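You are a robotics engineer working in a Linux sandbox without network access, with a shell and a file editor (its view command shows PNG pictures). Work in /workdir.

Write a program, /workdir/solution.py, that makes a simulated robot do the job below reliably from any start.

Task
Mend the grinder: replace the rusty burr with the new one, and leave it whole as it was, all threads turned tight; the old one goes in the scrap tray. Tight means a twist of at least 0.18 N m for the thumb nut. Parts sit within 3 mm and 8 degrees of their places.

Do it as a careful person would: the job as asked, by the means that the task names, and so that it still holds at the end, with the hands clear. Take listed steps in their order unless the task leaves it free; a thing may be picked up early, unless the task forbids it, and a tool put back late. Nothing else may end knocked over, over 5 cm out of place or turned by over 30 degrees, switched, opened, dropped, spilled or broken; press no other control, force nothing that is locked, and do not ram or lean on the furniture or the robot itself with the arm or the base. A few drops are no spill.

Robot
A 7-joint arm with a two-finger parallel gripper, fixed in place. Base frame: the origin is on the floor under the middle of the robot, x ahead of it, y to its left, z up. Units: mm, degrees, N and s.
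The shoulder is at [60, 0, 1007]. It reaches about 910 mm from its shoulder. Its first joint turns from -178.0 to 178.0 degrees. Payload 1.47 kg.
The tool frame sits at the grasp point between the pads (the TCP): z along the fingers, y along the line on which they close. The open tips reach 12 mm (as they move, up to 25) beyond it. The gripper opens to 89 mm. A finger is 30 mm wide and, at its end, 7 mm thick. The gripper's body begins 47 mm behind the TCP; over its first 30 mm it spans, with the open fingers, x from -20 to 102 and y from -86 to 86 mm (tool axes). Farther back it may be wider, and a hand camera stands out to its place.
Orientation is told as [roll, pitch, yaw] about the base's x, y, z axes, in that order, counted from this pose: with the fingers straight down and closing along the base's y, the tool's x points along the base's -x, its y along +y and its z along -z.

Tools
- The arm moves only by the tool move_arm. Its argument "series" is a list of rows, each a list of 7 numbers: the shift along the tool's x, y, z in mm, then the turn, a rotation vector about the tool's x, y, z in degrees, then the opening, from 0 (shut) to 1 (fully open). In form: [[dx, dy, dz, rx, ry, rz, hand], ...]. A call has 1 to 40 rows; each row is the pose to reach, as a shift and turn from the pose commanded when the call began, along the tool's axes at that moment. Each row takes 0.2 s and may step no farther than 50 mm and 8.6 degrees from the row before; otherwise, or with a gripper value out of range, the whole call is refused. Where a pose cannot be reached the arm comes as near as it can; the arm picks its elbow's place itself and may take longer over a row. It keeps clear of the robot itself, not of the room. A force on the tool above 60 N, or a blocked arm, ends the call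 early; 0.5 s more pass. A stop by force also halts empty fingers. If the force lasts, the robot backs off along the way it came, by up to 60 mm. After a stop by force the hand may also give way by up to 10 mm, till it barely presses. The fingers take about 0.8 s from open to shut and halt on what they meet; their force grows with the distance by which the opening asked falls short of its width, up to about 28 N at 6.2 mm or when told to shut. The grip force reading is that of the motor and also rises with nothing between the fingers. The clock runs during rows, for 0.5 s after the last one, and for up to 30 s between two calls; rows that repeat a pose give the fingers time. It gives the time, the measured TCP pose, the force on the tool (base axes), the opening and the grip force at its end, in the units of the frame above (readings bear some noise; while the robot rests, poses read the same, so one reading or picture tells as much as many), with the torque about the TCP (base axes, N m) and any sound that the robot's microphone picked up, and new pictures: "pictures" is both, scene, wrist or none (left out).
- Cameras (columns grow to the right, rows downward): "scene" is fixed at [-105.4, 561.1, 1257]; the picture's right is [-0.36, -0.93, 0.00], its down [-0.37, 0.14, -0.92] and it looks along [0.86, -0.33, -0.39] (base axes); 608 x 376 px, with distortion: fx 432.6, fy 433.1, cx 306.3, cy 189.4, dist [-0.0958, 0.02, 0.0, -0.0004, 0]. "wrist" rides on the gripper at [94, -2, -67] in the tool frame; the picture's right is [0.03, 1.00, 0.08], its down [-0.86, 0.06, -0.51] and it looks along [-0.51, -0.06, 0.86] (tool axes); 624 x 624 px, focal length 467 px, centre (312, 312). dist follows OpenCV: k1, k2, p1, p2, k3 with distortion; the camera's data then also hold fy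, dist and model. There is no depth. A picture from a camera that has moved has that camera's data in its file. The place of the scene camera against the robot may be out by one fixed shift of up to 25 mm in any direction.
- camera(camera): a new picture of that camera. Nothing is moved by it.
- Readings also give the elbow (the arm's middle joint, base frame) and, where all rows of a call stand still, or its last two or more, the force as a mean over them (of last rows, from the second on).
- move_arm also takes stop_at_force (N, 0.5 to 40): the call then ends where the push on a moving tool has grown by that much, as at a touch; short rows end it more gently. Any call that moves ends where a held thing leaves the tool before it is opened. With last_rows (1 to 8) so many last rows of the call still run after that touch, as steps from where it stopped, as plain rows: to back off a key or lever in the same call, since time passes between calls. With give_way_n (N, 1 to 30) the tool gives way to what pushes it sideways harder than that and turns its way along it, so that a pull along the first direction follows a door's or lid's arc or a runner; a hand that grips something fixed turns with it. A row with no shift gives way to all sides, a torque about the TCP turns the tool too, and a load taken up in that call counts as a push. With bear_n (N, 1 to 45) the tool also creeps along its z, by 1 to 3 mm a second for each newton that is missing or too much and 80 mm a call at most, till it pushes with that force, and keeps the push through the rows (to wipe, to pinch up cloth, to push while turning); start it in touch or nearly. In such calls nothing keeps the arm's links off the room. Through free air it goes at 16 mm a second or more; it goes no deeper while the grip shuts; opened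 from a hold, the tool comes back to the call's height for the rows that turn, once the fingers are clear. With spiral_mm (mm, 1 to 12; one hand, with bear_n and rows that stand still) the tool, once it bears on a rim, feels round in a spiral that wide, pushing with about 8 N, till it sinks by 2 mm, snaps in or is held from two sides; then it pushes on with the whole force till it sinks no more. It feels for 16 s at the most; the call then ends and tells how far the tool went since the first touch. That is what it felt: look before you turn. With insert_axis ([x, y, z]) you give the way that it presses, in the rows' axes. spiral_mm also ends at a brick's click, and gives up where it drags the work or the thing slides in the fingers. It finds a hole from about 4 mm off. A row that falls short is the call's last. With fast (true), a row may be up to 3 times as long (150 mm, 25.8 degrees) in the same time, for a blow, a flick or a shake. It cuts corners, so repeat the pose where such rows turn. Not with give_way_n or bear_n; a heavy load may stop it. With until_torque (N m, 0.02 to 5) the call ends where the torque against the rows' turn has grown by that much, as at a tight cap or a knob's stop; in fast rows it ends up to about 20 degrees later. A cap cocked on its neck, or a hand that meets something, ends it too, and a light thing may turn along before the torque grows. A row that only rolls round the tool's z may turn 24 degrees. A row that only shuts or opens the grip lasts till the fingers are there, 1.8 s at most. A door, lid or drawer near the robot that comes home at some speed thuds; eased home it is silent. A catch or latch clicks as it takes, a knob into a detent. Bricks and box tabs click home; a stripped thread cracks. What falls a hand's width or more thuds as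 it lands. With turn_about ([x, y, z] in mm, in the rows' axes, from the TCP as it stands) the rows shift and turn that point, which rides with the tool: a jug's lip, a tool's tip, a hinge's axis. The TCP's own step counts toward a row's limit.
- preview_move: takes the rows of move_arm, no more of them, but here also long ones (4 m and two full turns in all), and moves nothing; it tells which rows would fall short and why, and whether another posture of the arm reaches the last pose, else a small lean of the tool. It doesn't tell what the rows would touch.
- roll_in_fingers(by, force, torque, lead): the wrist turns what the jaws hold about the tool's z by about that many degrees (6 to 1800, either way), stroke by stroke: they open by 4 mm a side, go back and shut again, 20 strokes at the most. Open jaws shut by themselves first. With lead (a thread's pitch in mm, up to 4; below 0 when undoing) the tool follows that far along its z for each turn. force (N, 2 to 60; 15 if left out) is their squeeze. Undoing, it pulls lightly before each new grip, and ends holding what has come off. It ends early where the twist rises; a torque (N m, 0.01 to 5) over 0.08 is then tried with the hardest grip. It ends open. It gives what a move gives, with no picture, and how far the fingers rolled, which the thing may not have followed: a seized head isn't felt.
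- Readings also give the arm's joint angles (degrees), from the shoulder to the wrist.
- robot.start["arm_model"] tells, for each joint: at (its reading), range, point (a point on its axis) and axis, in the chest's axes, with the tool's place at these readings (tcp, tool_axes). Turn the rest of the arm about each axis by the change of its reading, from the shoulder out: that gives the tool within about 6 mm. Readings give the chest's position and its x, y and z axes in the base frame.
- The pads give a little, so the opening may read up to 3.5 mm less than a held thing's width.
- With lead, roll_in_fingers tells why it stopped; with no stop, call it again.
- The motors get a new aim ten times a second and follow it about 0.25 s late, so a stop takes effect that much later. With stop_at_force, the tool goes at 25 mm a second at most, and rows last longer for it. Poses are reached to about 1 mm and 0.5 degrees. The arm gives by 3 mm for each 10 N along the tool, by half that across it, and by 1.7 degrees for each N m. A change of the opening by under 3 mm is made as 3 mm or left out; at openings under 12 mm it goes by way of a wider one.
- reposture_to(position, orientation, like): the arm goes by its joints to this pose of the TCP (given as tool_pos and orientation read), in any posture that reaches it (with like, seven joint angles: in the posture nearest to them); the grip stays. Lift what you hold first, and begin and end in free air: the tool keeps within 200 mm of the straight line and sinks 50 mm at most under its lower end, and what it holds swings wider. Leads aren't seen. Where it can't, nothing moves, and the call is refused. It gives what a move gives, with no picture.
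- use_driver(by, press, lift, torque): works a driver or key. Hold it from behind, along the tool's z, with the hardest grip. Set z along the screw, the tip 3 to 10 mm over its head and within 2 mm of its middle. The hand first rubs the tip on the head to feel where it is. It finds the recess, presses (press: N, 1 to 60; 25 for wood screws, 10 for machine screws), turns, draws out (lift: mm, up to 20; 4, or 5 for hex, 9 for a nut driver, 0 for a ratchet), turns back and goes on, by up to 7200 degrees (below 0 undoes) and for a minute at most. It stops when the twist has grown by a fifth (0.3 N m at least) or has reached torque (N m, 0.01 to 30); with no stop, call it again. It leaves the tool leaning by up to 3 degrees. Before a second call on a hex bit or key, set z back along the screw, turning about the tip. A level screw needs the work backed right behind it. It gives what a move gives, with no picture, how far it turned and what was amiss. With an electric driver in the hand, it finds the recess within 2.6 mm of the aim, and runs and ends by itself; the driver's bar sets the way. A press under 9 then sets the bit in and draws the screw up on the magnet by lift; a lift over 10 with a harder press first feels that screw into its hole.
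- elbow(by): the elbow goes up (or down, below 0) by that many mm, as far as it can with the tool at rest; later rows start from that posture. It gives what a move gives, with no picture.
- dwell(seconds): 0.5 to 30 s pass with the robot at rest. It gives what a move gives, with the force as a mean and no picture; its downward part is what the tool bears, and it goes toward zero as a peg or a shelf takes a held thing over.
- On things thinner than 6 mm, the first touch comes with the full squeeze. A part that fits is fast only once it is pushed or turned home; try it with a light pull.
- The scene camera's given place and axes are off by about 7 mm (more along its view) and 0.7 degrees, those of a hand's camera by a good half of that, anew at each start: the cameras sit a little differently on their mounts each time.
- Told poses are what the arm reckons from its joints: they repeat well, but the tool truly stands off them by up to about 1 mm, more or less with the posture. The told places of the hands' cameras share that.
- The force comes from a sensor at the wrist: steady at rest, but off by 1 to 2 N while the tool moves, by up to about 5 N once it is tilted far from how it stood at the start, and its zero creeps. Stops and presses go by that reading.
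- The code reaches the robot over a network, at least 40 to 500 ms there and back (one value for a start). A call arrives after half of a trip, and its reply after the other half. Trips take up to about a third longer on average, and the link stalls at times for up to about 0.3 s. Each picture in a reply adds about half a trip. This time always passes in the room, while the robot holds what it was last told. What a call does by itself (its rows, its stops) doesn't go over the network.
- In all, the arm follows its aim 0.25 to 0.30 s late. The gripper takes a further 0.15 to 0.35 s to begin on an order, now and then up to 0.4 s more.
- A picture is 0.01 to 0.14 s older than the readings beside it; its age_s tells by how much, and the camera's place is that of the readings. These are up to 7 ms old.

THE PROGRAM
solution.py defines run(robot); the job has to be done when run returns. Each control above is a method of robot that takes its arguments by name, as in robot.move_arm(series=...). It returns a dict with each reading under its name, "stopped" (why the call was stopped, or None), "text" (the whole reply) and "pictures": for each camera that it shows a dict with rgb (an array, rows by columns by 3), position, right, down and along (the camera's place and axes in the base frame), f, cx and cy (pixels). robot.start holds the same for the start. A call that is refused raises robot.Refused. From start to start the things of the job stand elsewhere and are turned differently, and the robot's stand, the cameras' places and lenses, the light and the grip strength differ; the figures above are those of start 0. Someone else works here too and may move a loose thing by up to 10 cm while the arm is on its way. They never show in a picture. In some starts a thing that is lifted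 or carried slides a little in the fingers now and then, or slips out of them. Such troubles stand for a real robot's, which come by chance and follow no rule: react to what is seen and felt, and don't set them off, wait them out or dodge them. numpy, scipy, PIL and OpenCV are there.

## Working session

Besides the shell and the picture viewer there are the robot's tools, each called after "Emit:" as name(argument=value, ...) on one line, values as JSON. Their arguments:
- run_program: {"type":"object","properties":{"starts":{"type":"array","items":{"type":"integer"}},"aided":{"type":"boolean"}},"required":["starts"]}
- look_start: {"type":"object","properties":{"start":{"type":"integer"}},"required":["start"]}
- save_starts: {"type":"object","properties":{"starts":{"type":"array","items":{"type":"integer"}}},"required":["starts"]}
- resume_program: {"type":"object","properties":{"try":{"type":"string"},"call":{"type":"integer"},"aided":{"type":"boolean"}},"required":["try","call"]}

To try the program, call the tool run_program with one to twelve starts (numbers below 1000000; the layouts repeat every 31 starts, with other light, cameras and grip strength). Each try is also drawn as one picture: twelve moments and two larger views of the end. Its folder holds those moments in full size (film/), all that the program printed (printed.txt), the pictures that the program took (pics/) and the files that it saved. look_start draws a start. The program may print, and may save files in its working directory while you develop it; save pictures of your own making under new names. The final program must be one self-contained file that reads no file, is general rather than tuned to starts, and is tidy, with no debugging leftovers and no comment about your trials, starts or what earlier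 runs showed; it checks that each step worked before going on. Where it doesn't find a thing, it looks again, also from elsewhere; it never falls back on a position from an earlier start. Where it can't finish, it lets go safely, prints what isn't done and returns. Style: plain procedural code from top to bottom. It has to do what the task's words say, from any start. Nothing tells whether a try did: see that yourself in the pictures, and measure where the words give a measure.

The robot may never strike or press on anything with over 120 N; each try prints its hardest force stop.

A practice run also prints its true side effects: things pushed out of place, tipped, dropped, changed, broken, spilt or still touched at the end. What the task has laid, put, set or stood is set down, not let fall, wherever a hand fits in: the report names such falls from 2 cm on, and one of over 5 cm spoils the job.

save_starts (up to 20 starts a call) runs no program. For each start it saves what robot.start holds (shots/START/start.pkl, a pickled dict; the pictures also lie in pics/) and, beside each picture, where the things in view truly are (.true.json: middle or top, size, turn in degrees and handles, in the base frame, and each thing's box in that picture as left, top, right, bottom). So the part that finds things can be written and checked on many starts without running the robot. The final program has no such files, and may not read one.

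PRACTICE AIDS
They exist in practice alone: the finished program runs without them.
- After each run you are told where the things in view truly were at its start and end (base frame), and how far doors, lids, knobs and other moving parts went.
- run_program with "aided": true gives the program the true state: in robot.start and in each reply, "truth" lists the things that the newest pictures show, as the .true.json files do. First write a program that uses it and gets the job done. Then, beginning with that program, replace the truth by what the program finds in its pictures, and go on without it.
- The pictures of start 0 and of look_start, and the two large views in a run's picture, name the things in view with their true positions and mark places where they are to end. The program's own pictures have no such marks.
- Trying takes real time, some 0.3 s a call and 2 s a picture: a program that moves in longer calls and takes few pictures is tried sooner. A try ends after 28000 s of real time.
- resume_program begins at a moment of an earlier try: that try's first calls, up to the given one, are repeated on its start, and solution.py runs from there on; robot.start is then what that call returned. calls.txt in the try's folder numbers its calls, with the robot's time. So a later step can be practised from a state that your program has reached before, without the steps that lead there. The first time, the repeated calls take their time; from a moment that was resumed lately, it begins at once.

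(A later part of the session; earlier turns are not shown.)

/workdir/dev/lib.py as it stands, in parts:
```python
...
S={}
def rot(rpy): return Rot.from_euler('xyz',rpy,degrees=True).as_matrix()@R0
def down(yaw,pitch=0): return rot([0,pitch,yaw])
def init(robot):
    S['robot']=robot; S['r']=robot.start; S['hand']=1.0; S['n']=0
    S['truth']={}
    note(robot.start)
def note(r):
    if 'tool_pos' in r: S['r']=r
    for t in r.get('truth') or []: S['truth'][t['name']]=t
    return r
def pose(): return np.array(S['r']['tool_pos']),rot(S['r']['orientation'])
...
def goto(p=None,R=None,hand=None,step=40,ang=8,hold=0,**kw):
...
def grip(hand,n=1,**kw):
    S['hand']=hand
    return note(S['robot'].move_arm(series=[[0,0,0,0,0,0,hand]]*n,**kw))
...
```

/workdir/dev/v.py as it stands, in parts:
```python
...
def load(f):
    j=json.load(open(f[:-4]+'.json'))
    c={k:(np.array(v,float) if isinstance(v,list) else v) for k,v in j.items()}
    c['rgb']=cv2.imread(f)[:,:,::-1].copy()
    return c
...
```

```bash
cd /workdir; for d in $(ls -d runs/* | tail -2); do echo $d; sed -E 's/ T \[[^]]*\]//; s/\| None//; s/ t [0-9.]+//' $d/printed.txt | head -28; done
```

```text
runs/010_start11
rep [308.5, 497.3, 1000.2] [-0.1, 0.2, -116.6] F [0.3, 0.1, 0.1] w 88.8 0.0 J [63, 16, 1, 92, 0, 72, 0] 
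CASE 0 15 1.5 touch 0.0 corner [ -6.2 -13.5   2.1]
  grip [309.5, 497.0, 761.9] [-0.2, 0.0, -116.5] F [0.1, -0.2, 0.1] w 34.4 28.0 J [61, 33, 2, 108, -2, 39, 1] 
  up [308.3, 496.7, 804.3] [0.2, -0.2, -116.8] F [-0.3, -0.6, -1.4] w 34.4 27.8 J [61, 28, 2, 107, -2, 45, 2] 
     new burr ([307.0, 497.0, 790.0], -46.0, 0, [777.0, 803.0])
     new burr ([308.0, 497.0, 748.0], -45.0, 0, [735.0, 760.0])
CASE 35 2.5 0.8 touch 0.1 corner [-0.9 -2.1 -0. ]
  grip [306.0, 493.5, 763.9] [0.6, 34.9, -116.2] F [0.6, -0.9, -0.1] w 34.0 28.5 J [67, 30, -5, 136, -4, -21, 5] 
  up [305.7, 492.4, 809.2] [0.0, 34.7, -116.5] F [-0.5, -1.2, -1.7] w 34.0 28.1 J [65, 21, -2, 138, -6, -14, 5] 
     new burr ([307.0, 496.0, 793.0], -44.0, 1, [780.0, 806.0])
     new burr ([307.0, 498.0, 748.0], -45.0, 0, [735.0, 760.0])
CASE 28 4 0.8 touch -0.1 corner [-2.3 -3.8  1.1]
  grip [305.5, 495.6, 765.1] [0.1, 27.9, -116.6] F [0.7, -1.4, 0.1] w 34.0 27.9 J [64, 27, -2, 133, -6, -8, 6] 
  up [305.5, 496.1, 808.5] [0.0, 27.9, -116.7] F [-0.3, -1.0, -1.3] w 34.0 28.1 J [62, 20, 0, 134, -6, -2, 6] 
     new burr ([306.0, 499.0, 791.0], -45.0, 0, [779.0, 804.0])
     new burr ([307.0, 500.0, 748.0], -45.0, 0, [735.0, 760.0])
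CASE 45 0 0.8 touch 0.1 corner [0.1 0.2 0.8]
  grip [303.8, 493.8, 763.9] [0.0, 45.0, -116.5] F [-0.1, -0.9, -0.3] w 34.0 28.9 J [69, 35, -6, 139, -3, -39, 5] 
  up [303.7, 493.8, 808.6] [0.0, 45.0, -116.5] F [0.4, -0.9, -1.7] w 34.0 27.9 J [69, 26, -6, 142, -3, -33, 4] 
     new burr ([306.0, 500.0, 792.0], -44.0, 0, [780.0, 805.0])
     new burr ([306.0, 501.0, 748.0], -44.0, 0, [735.0, 760.0])
CASE 35 2.5 2.5 touch 0.2 corner [-0.9 -2.4  2.7]
  grip [304.5, 496.8, 766.5] [-0.2, 35.0, -116.7] F [-0.4, -1.2, -0.2] w 34.0 28.2 J [66, 29, -3, 136, -4, -20, 5] 
  up [303.6, 497.2, 808.3] [0.4, 35.0, -116.4] F [0.2, -1.0, -1.3] w 34.0 27.7 J [67, 22, -4, 138, -4, -14, 4] 
     new burr ([305.0, 501.0, 790.0], -44.0, 0, [777.0, 803.0])
     new burr ([306.0, 502.0, 748.0], -44.0, 0, [735.0, 760.0])
CASE 35 5 0.8 touch 0.3 corner [-2.4 -4.3  1.4]
  grip [303.2, 495.8, 765.2] [0.3, 35.2, -116.4] F [-0.1, -0.8, 0.5] w 34.0 27.9 J [67, 29, -4, 136, -3, -21, 4] 
runs/010_start2
rep [309.3, 607.7, 1000.4] [0.0, -0.1, -112.3] F [0.8, -0.3, 0.1] w 88.8 0.0 J [68, 42, -1, 52, 0, 87, 0] 
CASE 0 15 1.5 touch 0.6 corner [ -5.5 -14.1   2.2]
  grip [310.1, 607.8, 758.0] [-0.1, 0.0, -112.2] F [-0.4, 0.3, 0.0] w 34.0 27.7 J [67, 51, 1, 76, -1, 53, 0] 
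  up [309.7, 608.5, 801.2] [-0.1, 0.1, -112.7] F [0.1, -0.1, -1.2] w 34.0 28.1 J [67, 47, 1, 75, -1, 57, 1] 
     new burr ([311.0, 608.0, 786.0], -108.0, 0, [774.0, 799.0])
     new burr ([311.0, 607.0, 743.0], -107.0, 0, [731.0, 756.0])
CASE 35 2.5 0.8 touch 0.6 corner [-0.3 -2.6  2.4]
  grip [309.7, 603.0, 762.2] [0.5, 34.9, -112.5] F [0.6, -1.1, 1.7] w 33.5 27.6 J [68, 40, -2, 114, -3, -9, 3] 
  up [309.1, 602.8, 804.6] [-0.2, 34.6, -112.3] F [0.7, 0.0, -0.3] w 0.0 20.2 J [66, 34, 1, 115, -3, -4, 2] | stopped in row 5: the held thing left the tool; the commanded pose is now the measured one
     new burr ([317.0, 601.0, 743.0], -116.0, 0, [731.0, 756.0])
     new burr ([334.0, 601.0, 743.0], -107.0, 0, [731.0, 756.0])
CASE 28 4 0.8 touch 0.7 corner [-1.9 -3.6  2. ]
  grip [332.7, 599.0, 761.8] [-0.4, 27.9, -112.8] F [0.1, -0.3, -0.2] w 34.0 27.6 J [62, 41, 3, 108, -4, 4, 0] 
  up [333.3, 598.7, 804.8] [0.2, 28.0, -112.5] F [0.3, -0.1, -1.4] w 34.0 28.1 J [62, 35, 3, 109, -4, 8, 0] 
     new burr ([335.0, 601.0, 786.0], -107.0, 1, [774.0, 799.0])
     new burr ([335.0, 601.0, 743.0], -107.0, 0, [731.0, 756.0])
CASE 45 0 0.8 touch 0.5 corner [-0.1 -0.2  2. ]
  grip [332.4, 595.0, 760.5] [-0.1, 45.3, -112.5] F [0.1, -0.6, -0.1] w 34.0 27.6 J [62, 44, 2, 117, -4, -27, 0] 
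  up [332.4, 594.0, 804.1] [0.1, 44.8, -112.5] F [0.4, 0.0, -1.1] w 34.0 27.8 J [62, 37, 2, 119, -4, -21, 0] 
     new burr ([336.0, 600.0, 787.0], -108.0, 1, [774.0, 799.0])
     new burr ([336.0, 601.0, 743.0], -109.0, 0, [731.0, 756.0])
CASE 35 2.5 2.5 touch 0.6 corner [-0.5 -1.6  3.3]
  grip [334.8, 597.6, 763.1] [-0.6, 35.2, -112.5] F [-0.2, 0.3, 0.4] w 33.5 27.6 J [60, 41, 4, 112, -4, -9, 0] 
  up [334.1, 595.6, 804.4] [0.0, 35.1, -112.2] F [0.4, -0.3, -1.4] w 33.5 27.9 J [61, 35, 4, 114, -4, -4, 0] 
     new burr ([336.0, 598.0, 785.0], -110.0, 1, [772.0, 797.0])
     new burr ([336.0, 601.0, 743.0], -110.0, 0, [731.0, 756.0])
CASE 35 5 0.8 touch 0.5 corner [-2.  -5.2  0.6]
  grip [332.9, 594.2, 760.4] [0.0, 35.0, -112.6] F [-0.1, 0.1, -0.2] w 33.2 27.8 J [62, 41, 2, 113, -4, -9, 0] 
```

```bash
cd /workdir; cat > dev/e1.py <<'E'
def run(robot):
    init(robot)
    T=S['truth']
    b=np.array(T['new burr']['centre']); zt=T['new burr']['foot_top_z'][0]; W=T['new burr']['size'][1]
    b0=b.copy()
    az=np.degrees(np.arctan2(b[1],b[0]-60))
    g=np.array(T['hopper']['centre']); d=(g-b)[:2]; yaw=np.degrees(np.arctan2(d[1],d[0]))
    yaw=az-180+(yaw-(az-180)+180)%360-180
    r=note(robot.reposture_to(position=[b[0],b[1],1000],orientation=[0,0,yaw],like=[az,10,0,80,0,70,float(np.clip(az-180-yaw,-170,170))]))
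    R=down(yaw)
    def rel(tag):
        p,R1=pose(); t=T['new burr']
        print(tag,S['r']['clock'],'h',round(p[2]-zt-25),(R1.T@(np.array(t['centre'])-p)).round(0),t['tilt'],S['r']['gripper_width'],(S['r']['stopped'] or '')[:50],S['r'].get('sound',''))
    for k in range(4):
        for it in range(3):
            b=np.array(T['new burr']['centre'])
            goto([b[0],b[1],zt+70],R,hand=(W+9)/88.8,pictures='wrist')
            m=np.array(T['new burr']['centre'])-b
            if np.linalg.norm(m)<1.5: break
            print('moved',m,T['new burr']['tilt'])
        if T['new burr']['tilt']>5: print('tipped',T['new burr']); break
        goto([b[0],b[1],zt+26],R,step=15)
        grip(0); rel('grip')
        for q in ([0,0,120],[*(-40*d/np.linalg.norm(d)),120],[0,0,4]):
            goto(np.array([b[0],b[1],zt+26])+q,R,step=20,pictures='wrist' if q[2]==4 else 'none'); 
            if q[2]==4 or S['r']['stopped']: rel('  c%d'%q[2])
            if S['r']['gripper_width']<20: break
        else:
            goto([b[0],b[1],zt+26],R)
        grip((W+9)/88.8)
    goto([b[0],b[1],zt+150],R)
E
cat dev/lib.py dev/e1.py > solution.py
```

```text
(no output)
```

Emit:
run_program(starts=[2,4,6,7,9,12,14,19], aided=true)

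```text
start 2: the program ran to its end; ended at 52 s after 34 calls; force stops 0; side effects: none; picture: runs/011_start2/film.png
truly, at the start (base frame, mm): coffee grinder middle [539.0, 457.0, 812.0], turned -96.0 degrees; new burr middle [310.0, 608.0, 743.0], turned -106.0 degrees; hopper middle [542.0, 456.0, 838.0], turned -96.0 degrees; crank middle [538.0, 414.0, 888.0], turned -96.0 degrees; thumb nut middle [542.0, 456.0, 890.0], turned 64.0 degrees; rusty burr middle [542.0, 456.0, 819.0], turned -96.0 degrees; mill scrap top [694.0, 240.0, 735.0], turned -30.0 degrees
truly, at the end (base frame, mm): coffee grinder middle [539.0, 457.0, 812.0], turned -96.0 degrees; new burr middle [308.0, 607.0, 743.0], turned -105.0 degrees; hopper middle [542.0, 456.0, 838.0], turned -96.0 degrees; crank middle [538.0, 414.0, 888.0], turned -96.0 degrees; thumb nut middle [542.0, 456.0, 890.0], turned 64.0 degrees; leaflet middle [630.0, 727.0, 860.0], turned -49.0 degrees
grip 6.7 h 2 [ 0.  0. 15.] 0 33.5  
  c4 11.8 h 6 [ 0. -0. 14.] 0 33.5  
grip 17.7 h 2 [-1. -0. 15.] 0 33.2  
  c4 22.8 h 5 [-1. -0. 15.] 1 33.2  
grip 28.7 h 1 [ 0. -0. 14.] 0 33.2  
  c4 34.6 h 6 [ 0. -0. 14.] 0 33.2  
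grip 43.0 h 2 [ 1. -0. 15.] 0 33.2  
  c4 47.9 h 5 [ 0.  0. 14.] 0 33.2

start 4: the program crashed; ended at 0 s after 1 calls; force stops 0; side effects: none; picture: runs/011_start4/film.png
truly, at the start (base frame, mm): coffee grinder middle [472.0, 374.0, 822.0], turned -52.0 degrees; new burr middle [491.0, 573.0, 751.0], turned -122.0 degrees; hopper middle [475.0, 377.0, 849.0], turned -52.0 degrees; crank middle [503.0, 342.0, 900.0], turned -52.0 degrees; thumb nut middle [475.0, 377.0, 904.0], turned 29.0 degrees; rusty burr middle [475.0, 377.0, 829.0], turned -52.0 degrees; mill scrap top [722.0, 105.0, 742.0], turned -47.0 degrees
truly, at the end (base frame, mm): coffee grinder middle [472.0, 374.0, 822.0], turned -52.0 degrees; new burr middle [491.0, 573.0, 751.0], turned -122.0 degrees; hopper middle [475.0, 377.0, 849.0], turned -52.0 degrees; crank middle [503.0, 342.0, 900.0], turned -52.0 degrees; thumb nut middle [475.0, 377.0, 904.0], turned 29.0 degrees; rusty burr middle [475.0, 377.0, 829.0], turned -52.0 degrees; mill scrap top [722.0, 105.0, 742.0], turned -47.0 degrees
Traceback (most recent call last):
  File "solution.py", line 55, in run
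    r=note(robot.reposture_to(position=[b[0],b[1],1000],orientation=[0,0,yaw],like=[az,10,0,80,0,70,float(np.clip(az-180-yaw,-170,170))]))
           ~~~~~~~~~~~~~~~~~~^^^^^^^^^^^^^^^^^^^^^^^^^^^^^^^^^^^^^^^^^^^^^^^^^^^^^^^^^^^^^^^^^^^^^^^^^^^^^^^^^^^^^^^^^^^^^^^^^^^^^^^^^^^^
Refused: it found no way there; nothing moved

start 6: the program ran to its end; ended at 59 s after 34 calls; force stops 0; side effects: none; picture: runs/011_start6/film.png
truly, at the start (base frame, mm): coffee grinder middle [594.0, 362.0, 837.0], turned -44.0 degrees; new burr middle [326.0, 384.0, 761.0], turned -120.0 degrees; hopper middle [597.0, 366.0, 866.0], turned -44.0 degrees; crank middle [631.0, 332.0, 920.0], turned -44.0 degrees; thumb nut middle [597.0, 365.0, 925.0], turned 11.0 degrees; rusty burr middle [597.0, 366.0, 845.0], turned -44.0 degrees; mill scrap top [683.0, 135.0, 752.0], turned -38.0 degrees
truly, at the end (base frame, mm): coffee grinder middle [594.0, 362.0, 837.0], turned -44.0 degrees; new burr middle [326.0, 384.0, 761.0], turned -118.0 degrees; hopper middle [597.0, 366.0, 866.0], turned -44.0 degrees; crank middle [631.0, 332.0, 920.0], turned -44.0 degrees; thumb nut middle [597.0, 365.0, 925.0], turned 11.0 degrees; mill scrap top [683.0, 135.0, 752.0], turned -38.0 degrees
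grip 7.3 h 2 [-1. -0. 14.] 0 38.0  
  c4 13.2 h 5 [-1.  0. 14.] 0 38.0  
grip 21.0 h 1 [-1.  0. 13.] 0 38.0  
  c4 26.6 h 5 [-0.  0. 13.] 1 38.0  
grip 34.5 h 1 [ 0.  0. 13.] 0 38.0  
  c4 40.4 h 5 [ 0.  0. 12.] 1 38.0  
grip 48.2 h 1 [ 0. -0. 13.] 0 38.0  
  c4 54.3 h 5 [ 0. -0. 13.] 0 38.0

start 7: the program ran to its end; ended at 54 s after 34 calls; force stops 0; side effects: none; picture: runs/011_start7/film.png
truly, at the start (base frame, mm): coffee grinder middle [497.0, 335.0, 827.0], turned -41.0 degrees; new burr middle [302.0, 379.0, 751.0], turned -56.0 degrees; hopper middle [500.0, 338.0, 856.0], turned -41.0 degrees; crank middle [535.0, 308.0, 912.0], turned -41.0 degrees; thumb nut middle [500.0, 338.0, 913.0], turned -41.0 degrees; rusty burr middle [500.0, 338.0, 835.0], turned -41.0 degrees; mill scrap top [747.0, -49.0, 742.0], turned -45.0 degrees
truly, at the end (base frame, mm): coffee grinder middle [497.0, 335.0, 827.0], turned -41.0 degrees; new burr middle [301.0, 378.0, 751.0], turned -53.0 degrees; hopper middle [500.0, 338.0, 856.0], turned -41.0 degrees; mill scrap top [747.0, -49.0, 742.0], turned -45.0 degrees
grip 8.2 h 1 [-1.  0. 13.] 0 38.1  
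  c4 13.5 h 6 [-1.  1. 13.] 0 38.1  
grip 20.5 h 1 [ 0.  0. 13.] 0 38.1  
  c4 25.7 h 5 [ 0.  0. 13.] 0 38.1  
grip 33.3 h 1 [ 0. -0. 13.] 0 37.7  
  c4 38.5 h 5 [-0. -0. 13.] 0 37.7  
grip 44.9 h 1 [-0.  1. 13.] 0 37.7  
  c4 50.0 h 5 [ 1.  0. 13.] 0 37.7

start 9: the program crashed; ended at 0 s after 1 calls; force stops 0; side effects: none; picture: runs/011_start9/film.png
truly, at the start (base frame, mm): coffee grinder middle [600.0, 387.0, 815.0], turned -58.0 degrees; new burr middle [360.0, 676.0, 745.0], turned 66.0 degrees; hopper middle [603.0, 389.0, 842.0], turned -58.0 degrees; crank middle [626.0, 353.0, 893.0], turned -58.0 degrees; thumb nut middle [603.0, 389.0, 896.0], turned 77.0 degrees; rusty burr middle [603.0, 389.0, 823.0], turned -58.0 degrees; mill scrap top [714.0, 138.0, 736.0], turned -58.0 degrees; scrap tray middle [714.0, 138.0, 744.0], turned -58.0 degrees
truly, at the end (base frame, mm): coffee grinder middle [600.0, 387.0, 815.0], turned -58.0 degrees; new burr middle [360.0, 676.0, 745.0], turned 66.0 degrees; hopper middle [603.0, 389.0, 842.0], turned -58.0 degrees; crank middle [626.0, 353.0, 893.0], turned -58.0 degrees; thumb nut middle [603.0, 389.0, 896.0], turned 77.0 degrees; rusty burr middle [603.0, 389.0, 823.0], turned -58.0 degrees; mill scrap top [714.0, 138.0, 736.0], turned -58.0 degrees; scrap tray middle [714.0, 138.0, 744.0], turned -58.0 degrees
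Traceback (most recent call last):
  File "solution.py", line 55, in run
    r=note(robot.reposture_to(position=[b[0],b[1],1000],orientation=[0,0,yaw],like=[az,10,0,80,0,70,float(np.clip(az-180-yaw,-170,170))]))
           ~~~~~~~~~~~~~~~~~~^^^^^^^^^^^^^^^^^^^^^^^^^^^^^^^^^^^^^^^^^^^^^^^^^^^^^^^^^^^^^^^^^^^^^^^^^^^^^^^^^^^^^^^^^^^^^^^^^^^^^^^^^^^^
Refused: it found no way there; nothing moved

start 12: the program ran to its end; ended at 51 s after 34 calls; force stops 0; side effects: none; picture: runs/011_start12/film.png
truly, at the start (base frame, mm): coffee grinder middle [553.0, 329.0, 832.0], turned 13.0 degrees; new burr middle [374.0, 423.0, 760.0], turned 100.0 degrees; hopper middle [552.0, 333.0, 860.0], turned 13.0 degrees; crank middle [595.0, 343.0, 913.0], turned 13.0 degrees; thumb nut middle [552.0, 333.0, 915.0], turned 13.0 degrees; rusty burr middle [552.0, 333.0, 840.0], turned 13.0 degrees; mill scrap top [729.0, 44.0, 751.0], turned -36.0 degrees
truly, at the end (base frame, mm): coffee grinder middle [553.0, 329.0, 832.0], turned 13.0 degrees; new burr middle [373.0, 422.0, 760.0], turned 101.0 degrees; hopper middle [552.0, 333.0, 860.0], turned 13.0 degrees; crank middle [595.0, 343.0, 913.0], turned 13.0 degrees; thumb nut middle [552.0, 333.0, 915.0], turned 13.0 degrees; mill scrap top [729.0, 44.0, 751.0], turned -36.0 degrees; leaflet middle [758.0, 559.0, 882.0], turned -30.0 degrees
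grip 6.8 h 2 [-0.  0. 14.] 0 36.8  
  c4 12.0 h 6 [-0. -0. 14.] 0 36.8  
grip 18.6 h 1 [ 0. -0. 13.] 0 36.8  
  c4 23.8 h 4 [ 0. -0. 12.] 0 36.8  
grip 30.2 h 1 [ 1. -0. 13.] 0 36.8  
  c4 35.4 h 5 [-0.  0. 13.] 0 36.8  
grip 42.3 h 1 [ 0.  0. 13.] 0 36.8  
  c4 47.5 h 4 [-0.  0. 12.] 0 36.8

start 14: the program ran to its end; ended at 56 s after 31 calls; force stops 0; side effects: none; picture: runs/011_start14/film.png
truly, at the start (base frame, mm): coffee grinder middle [501.0, 431.0, 825.0], turned 14.0 degrees; new burr middle [284.0, 476.0, 752.0], turned 81.0 degrees; hopper middle [500.0, 435.0, 852.0], turned 14.0 degrees; crank middle [543.0, 446.0, 906.0], turned 14.0 degrees; thumb nut middle [500.0, 435.0, 908.0], turned 14.0 degrees; rusty burr middle [500.0, 435.0, 832.0], turned 14.0 degrees; mill scrap top [776.0, 167.0, 743.0], turned -30.0 degrees
truly, at the end (base frame, mm): coffee grinder middle [501.0, 431.0, 825.0], turned 14.0 degrees; new burr middle [279.0, 477.0, 752.0], turned 79.0 degrees; hopper middle [500.0, 435.0, 852.0], turned 14.0 degrees; crank middle [543.0, 446.0, 906.0], turned 14.0 degrees; thumb nut middle [500.0, 435.0, 908.0], turned 14.0 degrees; mill scrap top [776.0, 167.0, 743.0], turned -30.0 degrees
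grip 8.0 h 1 [ 0. -0. 13.] 0 37.2  
  c4 14.2 h 5 [ 0.  0. 13.] 0 37.2  
grip 22.3 h 1 [ 1.  0. 13.] 0 37.2  
  c4 28.1 h 5 [ 0. -0. 13.] 0 37.2  
grip 36.6 h 1 [ 1. -0. 13.] 0 37.2  
  c4 42.5 h 6 [ 0.  0. 14.] 0 37.2  
grip 50.3 h 1 [ 0.  0. 13.] 0 37.2  
  c120 52.4 h 120 [  3.  -1. 132.] 0 0.0 stopped in row 6: the held thing left the tool; th

start 19: the program ran to its end; ended at 54 s after 34 calls; force stops 0; side effects: none; picture: runs/011_start19/film.png
truly, at the start (base frame, mm): coffee grinder middle [472.0, 396.0, 828.0], turned -40.0 degrees; new burr middle [321.0, 427.0, 758.0], turned -35.0 degrees; hopper middle [475.0, 399.0, 855.0], turned -40.0 degrees; crank middle [509.0, 371.0, 905.0], turned -40.0 degrees; thumb nut middle [475.0, 399.0, 909.0], turned -3.0 degrees; rusty burr middle [475.0, 399.0, 836.0], turned -40.0 degrees; mill scrap top [672.0, 83.0, 749.0], turned -43.0 degrees
truly, at the end (base frame, mm): coffee grinder middle [472.0, 396.0, 828.0], turned -40.0 degrees; new burr middle [321.0, 429.0, 758.0], turned -37.0 degrees; hopper middle [475.0, 399.0, 855.0], turned -40.0 degrees; crank middle [509.0, 371.0, 905.0], turned -40.0 degrees; thumb nut middle [475.0, 399.0, 909.0], turned -3.0 degrees; mill scrap top [672.0, 83.0, 749.0], turned -43.0 degrees
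grip 6.8 h 1 [ 0.  1. 14.] 0 35.6  
  c4 12.5 h 5 [-0.  0. 13.] 0 35.6  
grip 19.5 h 0 [ 0.  0. 13.] 0 35.3  
  c4 25.1 h 5 [ 0.  1. 14.] 0 35.3  
grip 32.0 h 2 [-0. -0. 15.] 0 35.3  
  c4 37.5 h 5 [-1.  0. 14.] 1 35.3  
grip 44.5 h 1 [-0. -0. 14.] 0 35.3  
  c4 50.0 h 5 [-0. -0. 14.] 0 35.3
```

```bash
cd /workdir; cat > dev/e1.py <<'E'
def run(robot):
    init(robot)
    P=np.array([560,400,980.]); R=down(-100)
    r=note(robot.reposture_to(position=list(P),orientation=[0,0,-100],like=[40,10,0,80,0,70,-40]))
    def rep(tag):
        p,R1=pose(); print(tag,round(S['r']['clock'],1),(p-P).round(1),Rot.from_matrix(R1@R.T).as_rotvec(degrees=True).round(1))
    rep('rep')
    def step(d,n=1,rz=0,hold=0,**kw):
        nonlocal P,R
        dt=R.T@np.array(d,float)
        rows=[[*map(float,dt*k/n),0,0,rz*k/n,1] for k in range(1,n+1)]
        note(robot.move_arm(series=rows+[rows[-1]]*hold,**kw))
        P=P+d; R=R@Rot.from_rotvec([0,0,rz],degrees=True).as_matrix(); rep(f'{d} {n} {rz} {hold} {kw}')
    for k in range(3): step([0,0,0])
    step([0,0,0],8)
    for k in range(4): step([0.3,0,0])
    for k in range(3): step([0,-0.5,0])
    for k in range(4): step([0,0,-3])
    for k in range(3): step([0,0,5],2,hold=5)
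    for k in range(3): step([0,0,-5],5,stop_at_force=3)
    for k in range(3): step([0,0,0],3,60)
    step([0,0,0],10,-240)
    step([0,0,0],4,240,fast=True)
    step([0,0,0],2)
    note(robot.dwell(seconds=2)); rep('dwell')
    for h in (0.45,0.4,0.37,0.33,0.2,0.4):
        grip(h); print(h,S['r']['gripper_width'],S['r']['clock'])
E
cat dev/lib.py dev/e1.py > solution.py
```

```text
(no output)
```

Emit:
run_program(starts=[2], aided=true)

```text
start 2: the program crashed; ended at 34 s after 27 calls; force stops 0; side effects: none; picture: runs/012_start2/film.png
truly, at the start (base frame, mm): coffee grinder middle [539.0, 457.0, 812.0], turned -96.0 degrees; new burr middle [310.0, 608.0, 743.0], turned -106.0 degrees; hopper middle [542.0, 456.0, 838.0], turned -96.0 degrees; crank middle [538.0, 414.0, 888.0], turned -96.0 degrees; thumb nut middle [542.0, 456.0, 890.0], turned 64.0 degrees; rusty burr middle [542.0, 456.0, 819.0], turned -96.0 degrees; mill scrap top [694.0, 240.0, 735.0], turned -30.0 degrees
truly, at the end (base frame, mm): coffee grinder middle [539.0, 457.0, 812.0], turned -96.0 degrees; new burr middle [310.0, 608.0, 743.0], turned -106.0 degrees; hopper middle [542.0, 456.0, 838.0], turned -96.0 degrees; crank middle [538.0, 414.0, 888.0], turned -96.0 degrees; thumb nut middle [542.0, 456.0, 890.0], turned 64.0 degrees; rusty burr middle [542.0, 456.0, 819.0], turned -96.0 degrees; mill scrap top [694.0, 240.0, 735.0], turned -30.0 degrees; scrap tray middle [694.0, 240.0, 743.0], turned -30.0 degrees; leaflet middle [630.0, 727.0, 860.0], turned -49.0 degrees
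rep 2.6 [0.  0.  0.2] [0.2 0.3 0. ]
[0, 0, 0] 1 0 0 {} 3.4 [-0.2 -0.1  0.3] [0.2 0.2 0.1]
[0, 0, 0] 1 0 0 {} 4.2 [-0.2 -0.1  0.2] [0.2 0.2 0.1]
[0, 0, 0] 1 0 0 {} 5.1 [-0.2 -0.1  0.3] [0.2 0.2 0.1]
[0, 0, 0] 8 0 0 {} 7.3 [-0.2 -0.1  0.3] [0.2 0.2 0.1]
[0.3, 0, 0] 1 0 0 {} 8.2 [-0.5 -0.1  0.3] [0.2 0.2 0.1]
[0.3, 0, 0] 1 0 0 {} 9.0 [ 0.2 -0.5  0.4] [0.2 0.2 0.1]
[0.3, 0, 0] 1 0 0 {} 9.8 [-0.1 -0.4  0.6] [0.2 0.2 0.1]
[0.3, 0, 0] 1 0 0 {} 10.7 [-0.4 -0.5  0.6] [0.2 0.2 0.1]
[0, -0.5, 0] 1 0 0 {} 11.5 [-0.4  0.   0.5] [0.2 0.2 0.1]
[0, -0.5, 0] 1 0 0 {} 12.3 [-0.4  0.5  0.5] [0.2 0.2 0.1]
[0, -0.5, 0] 1 0 0 {} 13.2 [0.5 0.  0.2] [0.2 0.2 0.1]
[0, 0, -3] 1 0 0 {} 14.0 [0.4 0.  0.1] [0.2 0.2 0.1]
[0, 0, -3] 1 0 0 {} 14.9 [0.4 0.1 0.1] [0.2 0.2 0.1]
[0, 0, -3] 1 0 0 {} 15.7 [ 0.6  0.  -0.2] [0.2 0.2 0.1]
[0, 0, -3] 1 0 0 {} 16.5 [ 0.7  0.1 -0.1] [0.2 0.2 0.1]
[0, 0, 5] 2 0 5 {} 18.6 [ 0.4 -0.2 -0.1] [0.2 0.2 0.1]
[0, 0, 5] 2 0 5 {} 20.6 [0.5 0.  0.2] [0.2 0.2 0.1]
[0, 0, 5] 2 0 5 {} 22.6 [ 0.2 -0.1 -0.3] [0.2 0.2 0.1]
[0, 0, -5] 5 0 0 {'stop_at_force': 3} 24.3 [ 0.4  0.2 -0.2] [0.2 0.2 0.1]
[0, 0, -5] 5 0 0 {'stop_at_force': 3} 25.9 [ 0.1 -0.2 -0.5] [0.2 0.2 0.1]
[0, 0, -5] 5 0 0 {'stop_at_force': 3} 27.6 [0.3 0.1 0.4] [0.2 0.2 0.1]
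[0, 0, 0] 3 60 0 {} 28.9 [0.3 0.5 0.5] [ 0.1 -0.1 -0.2]
[0, 0, 0] 3 60 0 {} 30.2 [ 0.2  0.  -0.1] [ 0.1  0.  -0.1]
[0, 0, 0] 3 60 0 {} 31.4 [ 0.5 -0.3 -0.6] [ 0.2 -0.  -0.3]
[0, 0, 0] 10 -240 0 {} 34.1 [-0.4  0.7  0.1] [0.  0.  0.1]
Traceback (most recent call last):
  File "solution.py", line 69, in run
    step([0,0,0],4,240,fast=True)
    ~~~~^^^^^^^^^^^^^^^^^^^^^^^^^
  File "solution.py", line 58, in step
    note(robot.move_arm(series=rows+[rows[-1]]*hold,**kw))
         ~~~~~~~~~~~~~~^^^^^^^^^^^^^^^^^^^^^^^^^^^^^^^^^^
Refused: row 1 steps farther than a row can; nothing moved
```

```bash
cd /workdir; cat > /tmp/t.py <<'E'
import sys; sys.path.insert(0,'dev')
from v import *; from lib import rot
for s in range(31):
    d=pickle.load(open(f'shots/{s}/start.pkl','rb')); c=d['pictures']['scene']; w=d['pictures']['wrist']
    P=c['position']+c['along']*(850-c['position'][2])/c['along'][2]
    R=rot(d['orientation'])
    print(s,round(np.degrees(np.arctan2(P[1],P[0]-60))),round(np.hypot(P[0]-60,P[1])),'dist' in w,w['f'],(R.T@(w['position']-d['tool_pos'])).round(),(R.T@w['along']).round(2),(R.T@w['right']).round(2)[0],[round(x) for x in d['joint angles']])
E
python3 /tmp/t.py
cat > dev/e1.py <<'E'
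def lean(p,R,pivot=None):
    pivot=p if pivot is None else pivot
    for a in range(0,40):
        u=np.array([p[0]-60,p[1],0]); u/=np.linalg.norm(u); t=np.array([u[1],-u[0],0])
        L=Rot.from_rotvec(t*a,degrees=True).as_matrix(); R1=L@R; p1=pivot+L@(p-pivot)
        z=R1[:,2]; f=p1-247*z-[60,0,1007]; along=f@z; rad=np.sqrt(f@f-along**2)
        if np.hypot(along,rad-76)<640: break
    return p1,R1
def run(robot):
    init(robot)
    T=S['truth']
    for az in (10,40,70):
        a=np.radians(az); P=[60+500*np.cos(a),500*np.sin(a),1180]
        if az==10: note(robot.reposture_to(position=P,orientation=[0,30,az-180],like=[az,0,0,80,0,50,0])); goto(P,down(az-180,30),hold=1,pictures='wrist')
        else: goto(P,down(az-180,30),hold=1,pictures='wrist')
    g=np.array(T['thumb nut']['centre']); az=np.degrees(np.arctan2(g[1],g[0]-60)); u=np.array([np.cos(np.radians(az)),np.sin(np.radians(az)),0])
    goto(g+[0,0,170]-48*u,down(az-180,30),hold=1,pictures='wrist')
    goto(g+[0,0,70]-48*u,down(az-180,30),hold=1,pictures='wrist')
    for dy in (0,110,0,-110):
        goto(*lean(g+[0,0,65],down(az-180+dy)),hold=1,pictures='wrist' if dy or S['n']==0 else 'none'); S['n']+=1
    goto(g+[0,0,100]-48*u,down(az-180,30))
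    for n,h in (('new burr',(150,)),('mill scrap',(150,))):
        t=T[n]; b=np.array(t.get('centre',t.get('top'))); az=np.degrees(np.arctan2(b[1],b[0]-60)); u=np.array([np.cos(np.radians(az)),np.sin(np.radians(az)),0])
        goto(b+[0,0,250]-48*u,down(az-180,30),hold=1,pictures='wrist')
        if n=='new burr':
            b=np.array(T[n]['centre'])
            if np.linalg.norm((b-g)[:2])>190:
                goto(b+[0,0,50]-48*u,down(az-180,30),hand=0.5,hold=1,pictures='wrist')
                goto(b+[0,0,250]-48*u,down(az-180,30),hand=1)
    pickle.dump(T,open('truth.pkl','wb')); pickle.dump(S['log'],open('log.pkl','wb'))
_note=note
def note(r):
    if r.get('pictures',{}).get('wrist') is not None and 'tool_pos' in r: S.setdefault('log',[]).append({k:v for k,v in r.items() if k!='pictures'}|{'cam':r['pictures']['wrist']})
    return _note(r)
E
cat dev/lib.py dev/e1.py > solution.py
```

```text
0 17 759 False 466.9 [ 94.  -1. -66.] [-0.51 -0.06  0.86] 0.03 [56, -22, 0, 108, 0, 94, -123]
1 0 901 False 498.5 [ 94.  -5. -66.] [-0.52 -0.05  0.85] -0.05 [-78, -50, 44, 116, 33, 103, 142]
2 26 830 False 447.2 [ 85.  -0. -64.] [-0.46  0.01  0.89] -0.05 [49, 3, 0, 94, 0, 83, -131]
3 11 696 False 475.4 [ 93.   6. -62.] [-0.52  0.01  0.85] -0.08 [-44, -16, 22, 116, 6, 79, 156]
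4 7 1093 False 431.3 [ 87.  -2. -62.] [-0.55 -0.04  0.83] -0.05 [82, -17, 0, 102, 0, 95, -97]
5 22 680 False 519.6 [ 92.   1. -62.] [-0.46  0.06  0.89] 0.05 [62, -25, -25, 118, -10, 85, -140]
6 53 590 False 433.7 [ 85.   4. -64.] [-0.55  0.06  0.83] 0.04 [69, -37, -38, 109, -22, 101, -148]
7 14 565 False 524.1 [ 85.   5. -64.] [-0.46  0.05  0.89] 0.09 [28, 1, 4, 96, 0, 83, -148]
8 41 518 False 498.0 [ 89.   3. -66.] [-0.55  0.02  0.84] -0.04 [-36, -28, 17, 113, 8, 93, 160]
9 28 922 False 514.5 [ 87.   2. -66.] [-0.5   0.01  0.86] 0.06 [28, 1, 3, 96, 0, 83, -149]
10 51 629 False 427.7 [ 95.   2. -66.] [-0.51 -0.05  0.86] -0.1 [-82, -43, 42, 106, 28, 106, 140]
11 31 507 False 488.1 [ 94.  -3. -65.] [-0.58 -0.06  0.81] -0.1 [70, 1, 0, 88, 0, 91, -109]
12 32 482 False 504.1 [ 91.   4. -67.] [-0.51 -0.03  0.86] 0.03 [66, -24, -26, 105, -10, 96, -140]
13 57 576 False 473.5 [ 88.  -3. -66.] [-0.46 -0.03  0.89] -0.1 [67, -39, -37, 124, -22, 89, -143]
14 50 573 False 469.3 [ 89.   4. -63.] [-0.58  0.03  0.81] 0.02 [84, 6, 0, 88, 0, 86, -96]
15 9 829 False 495.7 [ 93.  -0. -67.] [-0.47 -0.05  0.88] 0.02 [61, -9, 1, 109, 0, 80, -118]
16 23 711 False 517.6 [ 89.  -1. -67.] [-0.57  0.03  0.82] 0.1 [-89, -45, 44, 107, 31, 106, 134]
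17 45 486 False 481.9 [ 91.   4. -62.] [-0.48  0.07  0.87] -0.01 [55, -17, 0, 119, 0, 78, -124]
18 59 564 False 520.9 [ 94.  -2. -63.] [-0.51  0.06  0.86] 0.09 [92, -3, 1, 91, 0, 91, -87]
19 25 524 False 492.9 [ 87.   6. -66.] [-0.49 -0.06  0.87] 0.01 [48, -12, 1, 97, 0, 96, -132]
20 16 631 False 459.8 [ 89.  -1. -61.] [-0.47  0.06  0.88] 0.1 [86, -34, -56, 106, -28, 94, -148]
21 29 782 False 449.0 [ 88.   1. -63.] [-0.49 -0.05  0.87] 0.05 [43, -11, -1, 103, 0, 88, -138]
22 44 509 False 516.3 [ 92.  -3. -61.] [-0.45  0.06  0.89] 0.08 [44, -10, 3, 101, 0, 89, -134]
23 26 609 False 438.8 [ 89.   4. -61.] [-0.57  0.01  0.82] 0.08 [69, -36, -35, 123, -20, 88, -139]
24 31 762 False 495.4 [ 85.   6. -62.] [-0.47  0.01  0.88] -0.08 [56, -26, -14, 117, -6, 88, -137]
25 44 641 False 518.8 [ 82.  -3. -60.] [-0.56  0.02  0.83] 0.02 [67, -27, -26, 107, -12, 97, -138]
26 65 751 False 502.9 [ 89.  -5. -66.] [-0.52  0.06  0.85] 0.07 [72, -34, -33, 115, -18, 94, -138]
27 51 570 False 509.9 [ 86.   4. -64.] [-0.44  0.    0.9 ] -0.08 [43, -8, -14, 94, -2, 93, -151]
28 23 706 False 462.1 [ 88.   4. -61.] [-0.56  0.03  0.83] 0.01 [44, 3, 3, 86, 0, 90, -133]
29 38 609 False 468.7 [ 88.   6. -64.] [-0.45  0.04  0.89] 0.1 [47, -9, 0, 95, 0, 94, -133]
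30 58 692 False 516.4 [ 87.  -1. -67.] [-0.57  0.    0.82] 0.06 [81, -41, -51, 112, -31, 96, -146]
```

Emit:
run_program(starts=[0,1,2,3,4,5,6,9,13,15,22,27], aided=true)

```text
start 0: the program ran to its end; ended at 39 s after 13 calls; force stops 0; side effects: none; picture: runs/013_start0/film.png
truly, at the start (base frame, mm): coffee grinder middle [596.0, 432.0, 829.0], turned -73.0 degrees; new burr middle [522.0, 546.0, 756.0], turned -162.0 degrees; hopper middle [600.0, 433.0, 857.0], turned -73.0 degrees; crank middle [613.0, 390.0, 911.0], turned -73.0 degrees; thumb nut middle [600.0, 433.0, 913.0], turned -73.0 degrees; rusty burr middle [600.0, 433.0, 837.0], turned -73.0 degrees; mill scrap top [772.0, 114.0, 746.0], turned -56.0 degrees
truly, at the end (base frame, mm): coffee grinder middle [596.0, 432.0, 829.0], turned -73.0 degrees; new burr middle [522.0, 546.0, 756.0], turned -162.0 degrees; hopper middle [600.0, 433.0, 857.0], turned -73.0 degrees; crank middle [613.0, 390.0, 911.0], turned -73.0 degrees; thumb nut middle [600.0, 433.0, 913.0], turned -73.0 degrees; mill scrap top [772.0, 114.0, 746.0], turned -56.0 degrees; scrap tray middle [772.0, 114.0, 754.0], turned -56.0 degrees

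start 1: the program ran to its end; ended at 42 s after 15 calls; force stops 0; side effects: none; picture: runs/013_start1/film.png
truly, at the start (base frame, mm): coffee grinder middle [535.0, 237.0, 834.0], turned -91.0 degrees; new burr middle [450.0, 423.0, 759.0], turned -9.0 degrees; hopper middle [539.0, 237.0, 863.0], turned -91.0 degrees; crank middle [538.0, 191.0, 919.0], turned -91.0 degrees; thumb nut middle [539.0, 237.0, 920.0], turned -91.0 degrees; mill scrap top [741.0, 44.0, 749.0], turned -45.0 degrees
truly, at the end (base frame, mm): coffee grinder middle [535.0, 237.0, 834.0], turned -91.0 degrees; new burr middle [450.0, 423.0, 759.0], turned -9.0 degrees; hopper middle [539.0, 237.0, 863.0], turned -91.0 degrees; crank middle [538.0, 191.0, 919.0], turned -91.0 degrees; thumb nut middle [539.0, 237.0, 920.0], turned -91.0 degrees; mill scrap top [741.0, 44.0, 749.0], turned -45.0 degrees; scrap tray middle [741.0, 44.0, 757.0], turned -45.0 degrees

start 2: the program ran to its end; ended at 39 s after 15 calls; force stops 0; side effects: none; picture: runs/013_start2/film.png
truly, at the start (base frame, mm): coffee grinder middle [539.0, 457.0, 812.0], turned -96.0 degrees; new burr middle [310.0, 608.0, 743.0], turned -106.0 degrees; hopper middle [542.0, 456.0, 838.0], turned -96.0 degrees; crank middle [538.0, 414.0, 888.0], turned -96.0 degrees; thumb nut middle [542.0, 456.0, 890.0], turned 64.0 degrees; rusty burr middle [542.0, 456.0, 819.0], turned -96.0 degrees; mill scrap top [694.0, 240.0, 735.0], turned -30.0 degrees
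truly, at the end (base frame, mm): coffee grinder middle [539.0, 457.0, 812.0], turned -96.0 degrees; new burr middle [310.0, 608.0, 743.0], turned -106.0 degrees; hopper middle [542.0, 456.0, 838.0], turned -96.0 degrees; crank middle [538.0, 414.0, 888.0], turned -96.0 degrees; thumb nut middle [542.0, 456.0, 890.0], turned 64.0 degrees; mill scrap top [694.0, 240.0, 735.0], turned -30.0 degrees; scrap tray middle [694.0, 240.0, 743.0], turned -30.0 degrees

start 3: the program ran to its end; ended at 35 s after 13 calls; force stops 0; side effects: none; picture: runs/013_start3/film.png
truly, at the start (base frame, mm): coffee grinder middle [673.0, 305.0, 812.0], turned -15.0 degrees; new burr middle [537.0, 425.0, 743.0], turned 33.0 degrees; hopper middle [674.0, 308.0, 838.0], turned -15.0 degrees; crank middle [716.0, 297.0, 886.0], turned -15.0 degrees; thumb nut middle [674.0, 308.0, 892.0], turned 28.0 degrees; mill scrap top [768.0, 113.0, 734.0], turned -59.0 degrees
truly, at the end (base frame, mm): coffee grinder middle [673.0, 305.0, 812.0], turned -15.0 degrees; new burr middle [537.0, 425.0, 743.0], turned 33.0 degrees; hopper middle [674.0, 308.0, 838.0], turned -15.0 degrees; crank middle [716.0, 297.0, 886.0], turned -15.0 degrees; thumb nut middle [674.0, 308.0, 892.0], turned 28.0 degrees; mill scrap top [768.0, 113.0, 734.0], turned -59.0 degrees; scrap tray middle [768.0, 113.0, 743.0], turned -59.0 degrees

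start 4: the program ran to its end; ended at 42 s after 15 calls; force stops 0; side effects: none; picture: runs/013_start4/film.png
truly, at the start (base frame, mm): coffee grinder middle [472.0, 374.0, 822.0], turned -52.0 degrees; new burr middle [491.0, 573.0, 751.0], turned -122.0 degrees; hopper middle [475.0, 377.0, 849.0], turned -52.0 degrees; crank middle [503.0, 342.0, 900.0], turned -52.0 degrees; thumb nut middle [475.0, 377.0, 904.0], turned 29.0 degrees; rusty burr middle [475.0, 377.0, 829.0], turned -52.0 degrees; mill scrap top [722.0, 105.0, 742.0], turned -47.0 degrees
truly, at the end (base frame, mm): coffee grinder middle [472.0, 374.0, 822.0], turned -52.0 degrees; new burr middle [491.0, 573.0, 751.0], turned -122.0 degrees; hopper middle [475.0, 377.0, 849.0], turned -52.0 degrees; crank middle [503.0, 342.0, 900.0], turned -52.0 degrees; thumb nut middle [475.0, 377.0, 904.0], turned 29.0 degrees; mill scrap top [722.0, 105.0, 742.0], turned -47.0 degrees; scrap tray middle [722.0, 105.0, 750.0], turned -47.0 degrees

start 5: the program ran to its end; ended at 35 s after 13 calls; force stops 0; side effects: none; picture: runs/013_start5/film.png
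truly, at the start (base frame, mm): coffee grinder middle [444.0, 572.0, 826.0], turned -133.0 degrees; new burr middle [338.0, 463.0, 758.0], turned -33.0 degrees; hopper middle [447.0, 569.0, 851.0], turned -133.0 degrees; crank middle [417.0, 538.0, 899.0], turned -133.0 degrees; thumb nut middle [447.0, 569.0, 905.0], turned 73.0 degrees; mill scrap top [608.0, 127.0, 749.0], turned -42.0 degrees; scrap tray middle [608.0, 127.0, 758.0], turned -42.0 degrees
truly, at the end (base frame, mm): coffee grinder middle [444.0, 572.0, 826.0], turned -133.0 degrees; new burr middle [338.0, 463.0, 758.0], turned -33.0 degrees; hopper middle [447.0, 569.0, 851.0], turned -133.0 degrees; crank middle [417.0, 538.0, 899.0], turned -133.0 degrees; thumb nut middle [447.0, 569.0, 905.0], turned 73.0 degrees; mill scrap top [608.0, 127.0, 749.0], turned -42.0 degrees; scrap tray middle [608.0, 127.0, 758.0], turned -42.0 degrees

start 6: the program ran to its end; ended at 44 s after 15 calls; force stops 0; side effects: none; picture: runs/013_start6/film.png
truly, at the start (base frame, mm): coffee grinder middle [594.0, 362.0, 837.0], turned -44.0 degrees; new burr middle [326.0, 384.0, 761.0], turned -120.0 degrees; hopper middle [597.0, 366.0, 866.0], turned -44.0 degrees; crank middle [631.0, 332.0, 920.0], turned -44.0 degrees; thumb nut middle [597.0, 365.0, 925.0], turned 11.0 degrees; rusty burr middle [597.0, 366.0, 845.0], turned -44.0 degrees; mill scrap top [683.0, 135.0, 752.0], turned -38.0 degrees
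truly, at the end (base frame, mm): coffee grinder middle [594.0, 362.0, 837.0], turned -44.0 degrees; new burr middle [326.0, 384.0, 761.0], turned -120.0 degrees; hopper middle [597.0, 366.0, 866.0], turned -44.0 degrees; crank middle [631.0, 332.0, 920.0], turned -44.0 degrees; thumb nut middle [597.0, 365.0, 925.0], turned 11.0 degrees; mill scrap top [683.0, 135.0, 752.0], turned -38.0 degrees; scrap tray middle [683.0, 135.0, 760.0], turned -38.0 degrees; leaflet middle [765.0, 506.0, 874.0], turned -39.0 degrees

start 9: the program ran to its end; ended at 42 s after 15 calls; force stops 0; side effects: none; picture: runs/013_start9/film.png
truly, at the start (base frame, mm): coffee grinder middle [600.0, 387.0, 815.0], turned -58.0 degrees; new burr middle [360.0, 676.0, 745.0], turned 66.0 degrees; hopper middle [603.0, 389.0, 842.0], turned -58.0 degrees; crank middle [626.0, 353.0, 893.0], turned -58.0 degrees; thumb nut middle [603.0, 389.0, 896.0], turned 77.0 degrees; rusty burr middle [603.0, 389.0, 823.0], turned -58.0 degrees; mill scrap top [714.0, 138.0, 736.0], turned -58.0 degrees; scrap tray middle [714.0, 138.0, 744.0], turned -58.0 degrees
truly, at the end (base frame, mm): coffee grinder middle [600.0, 387.0, 815.0], turned -58.0 degrees; new burr middle [360.0, 676.0, 745.0], turned 66.0 degrees; hopper middle [603.0, 389.0, 842.0], turned -58.0 degrees; crank middle [626.0, 353.0, 893.0], turned -58.0 degrees; thumb nut middle [603.0, 389.0, 896.0], turned 77.0 degrees; mill scrap top [714.0, 138.0, 736.0], turned -58.0 degrees; scrap tray middle [714.0, 138.0, 744.0], turned -58.0 degrees; leaflet middle [806.0, 494.0, 868.0], turned -40.0 degrees

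start 13: the program ran to its end; ended at 40 s after 15 calls; force stops 0; side effects: none; picture: runs/013_start13/film.png
truly, at the start (base frame, mm): coffee grinder middle [454.0, 574.0, 824.0], turned -61.0 degrees; new burr middle [179.0, 610.0, 752.0], turned -156.0 degrees; hopper middle [457.0, 576.0, 851.0], turned -61.0 degrees; crank middle [479.0, 536.0, 902.0], turned -61.0 degrees; thumb nut middle [457.0, 576.0, 908.0], turned -99.0 degrees; mill scrap top [626.0, 219.0, 743.0], turned -45.0 degrees; scrap tray middle [626.0, 219.0, 751.0], turned -45.0 degrees
truly, at the end (base frame, mm): coffee grinder middle [454.0, 574.0, 824.0], turned -61.0 degrees; new burr middle [179.0, 610.0, 752.0], turned -156.0 degrees; hopper middle [457.0, 576.0, 851.0], turned -61.0 degrees; crank middle [479.0, 536.0, 902.0], turned -61.0 degrees; thumb nut middle [457.0, 576.0, 908.0], turned -99.0 degrees; mill scrap top [626.0, 219.0, 743.0], turned -45.0 degrees; scrap tray middle [626.0, 219.0, 751.0], turned -45.0 degrees

start 15: the program ran to its end; ended at 34 s after 13 calls; force stops 0; side effects: none; picture: runs/013_start15/film.png
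truly, at the start (base frame, mm): coffee grinder middle [526.0, 397.0, 820.0], turned -38.0 degrees; new burr middle [433.0, 315.0, 753.0], turned -179.0 degrees; hopper middle [528.0, 400.0, 845.0], turned -38.0 degrees; crank middle [561.0, 375.0, 896.0], turned -38.0 degrees; thumb nut middle [528.0, 400.0, 897.0], turned -38.0 degrees; rusty burr middle [528.0, 400.0, 827.0], turned -38.0 degrees
truly, at the end (base frame, mm): coffee grinder middle [526.0, 397.0, 820.0], turned -38.0 degrees; new burr middle [433.0, 315.0, 753.0], turned -179.0 degrees; hopper middle [528.0, 400.0, 845.0], turned -38.0 degrees; crank middle [561.0, 375.0, 896.0], turned -38.0 degrees; thumb nut middle [528.0, 400.0, 897.0], turned -38.0 degrees; mill scrap top [787.0, 116.0, 744.0], turned -36.0 degrees; scrap tray middle [787.0, 116.0, 752.0], turned -36.0 degrees

start 22: the program ran to its end; ended at 39 s after 15 calls; force stops 0; side effects: none; picture: runs/013_start22/film.png
truly, at the start (base frame, mm): coffee grinder middle [363.0, 513.0, 823.0], turned -37.0 degrees; new burr middle [404.0, 317.0, 747.0], turned -2.0 degrees; hopper middle [365.0, 516.0, 852.0], turned -37.0 degrees; crank middle [403.0, 488.0, 909.0], turned -37.0 degrees; thumb nut middle [365.0, 516.0, 910.0], turned -37.0 degrees; rusty burr middle [365.0, 516.0, 831.0], turned -37.0 degrees; mill scrap top [629.0, 122.0, 738.0], turned -32.0 degrees
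truly, at the end (base frame, mm): coffee grinder middle [363.0, 513.0, 823.0], turned -37.0 degrees; new burr middle [404.0, 317.0, 747.0], turned -2.0 degrees; hopper middle [365.0, 516.0, 852.0], turned -37.0 degrees; crank middle [403.0, 488.0, 909.0], turned -37.0 degrees; thumb nut middle [365.0, 516.0, 910.0], turned -37.0 degrees; mill scrap top [629.0, 122.0, 738.0], turned -32.0 degrees; scrap tray middle [629.0, 122.0, 746.0], turned -32.0 degrees

start 27: the program ran to its end; ended at 39 s after 15 calls; force stops 0; side effects: none; picture: runs/013_start27/film.png
truly, at the start (base frame, mm): coffee grinder middle [239.0, 537.0, 814.0], turned -7.0 degrees; new burr middle [509.0, 370.0, 747.0], turned 83.0 degrees; hopper middle [239.0, 541.0, 840.0], turned -7.0 degrees; crank middle [281.0, 535.0, 888.0], turned -7.0 degrees; thumb nut middle [239.0, 541.0, 893.0], turned -171.0 degrees; mill scrap top [626.0, 207.0, 739.0], turned -56.0 degrees
truly, at the end (base frame, mm): coffee grinder middle [239.0, 537.0, 814.0], turned -7.0 degrees; new burr middle [509.0, 370.0, 747.0], turned 83.0 degrees; hopper middle [239.0, 541.0, 840.0], turned -7.0 degrees; crank middle [281.0, 535.0, 888.0], turned -7.0 degrees; thumb nut middle [239.0, 541.0, 893.0], turned -171.0 degrees; mill scrap top [626.0, 207.0, 739.0], turned -56.0 degrees; scrap tray middle [626.0, 207.0, 747.0], turned -56.0 degrees
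```

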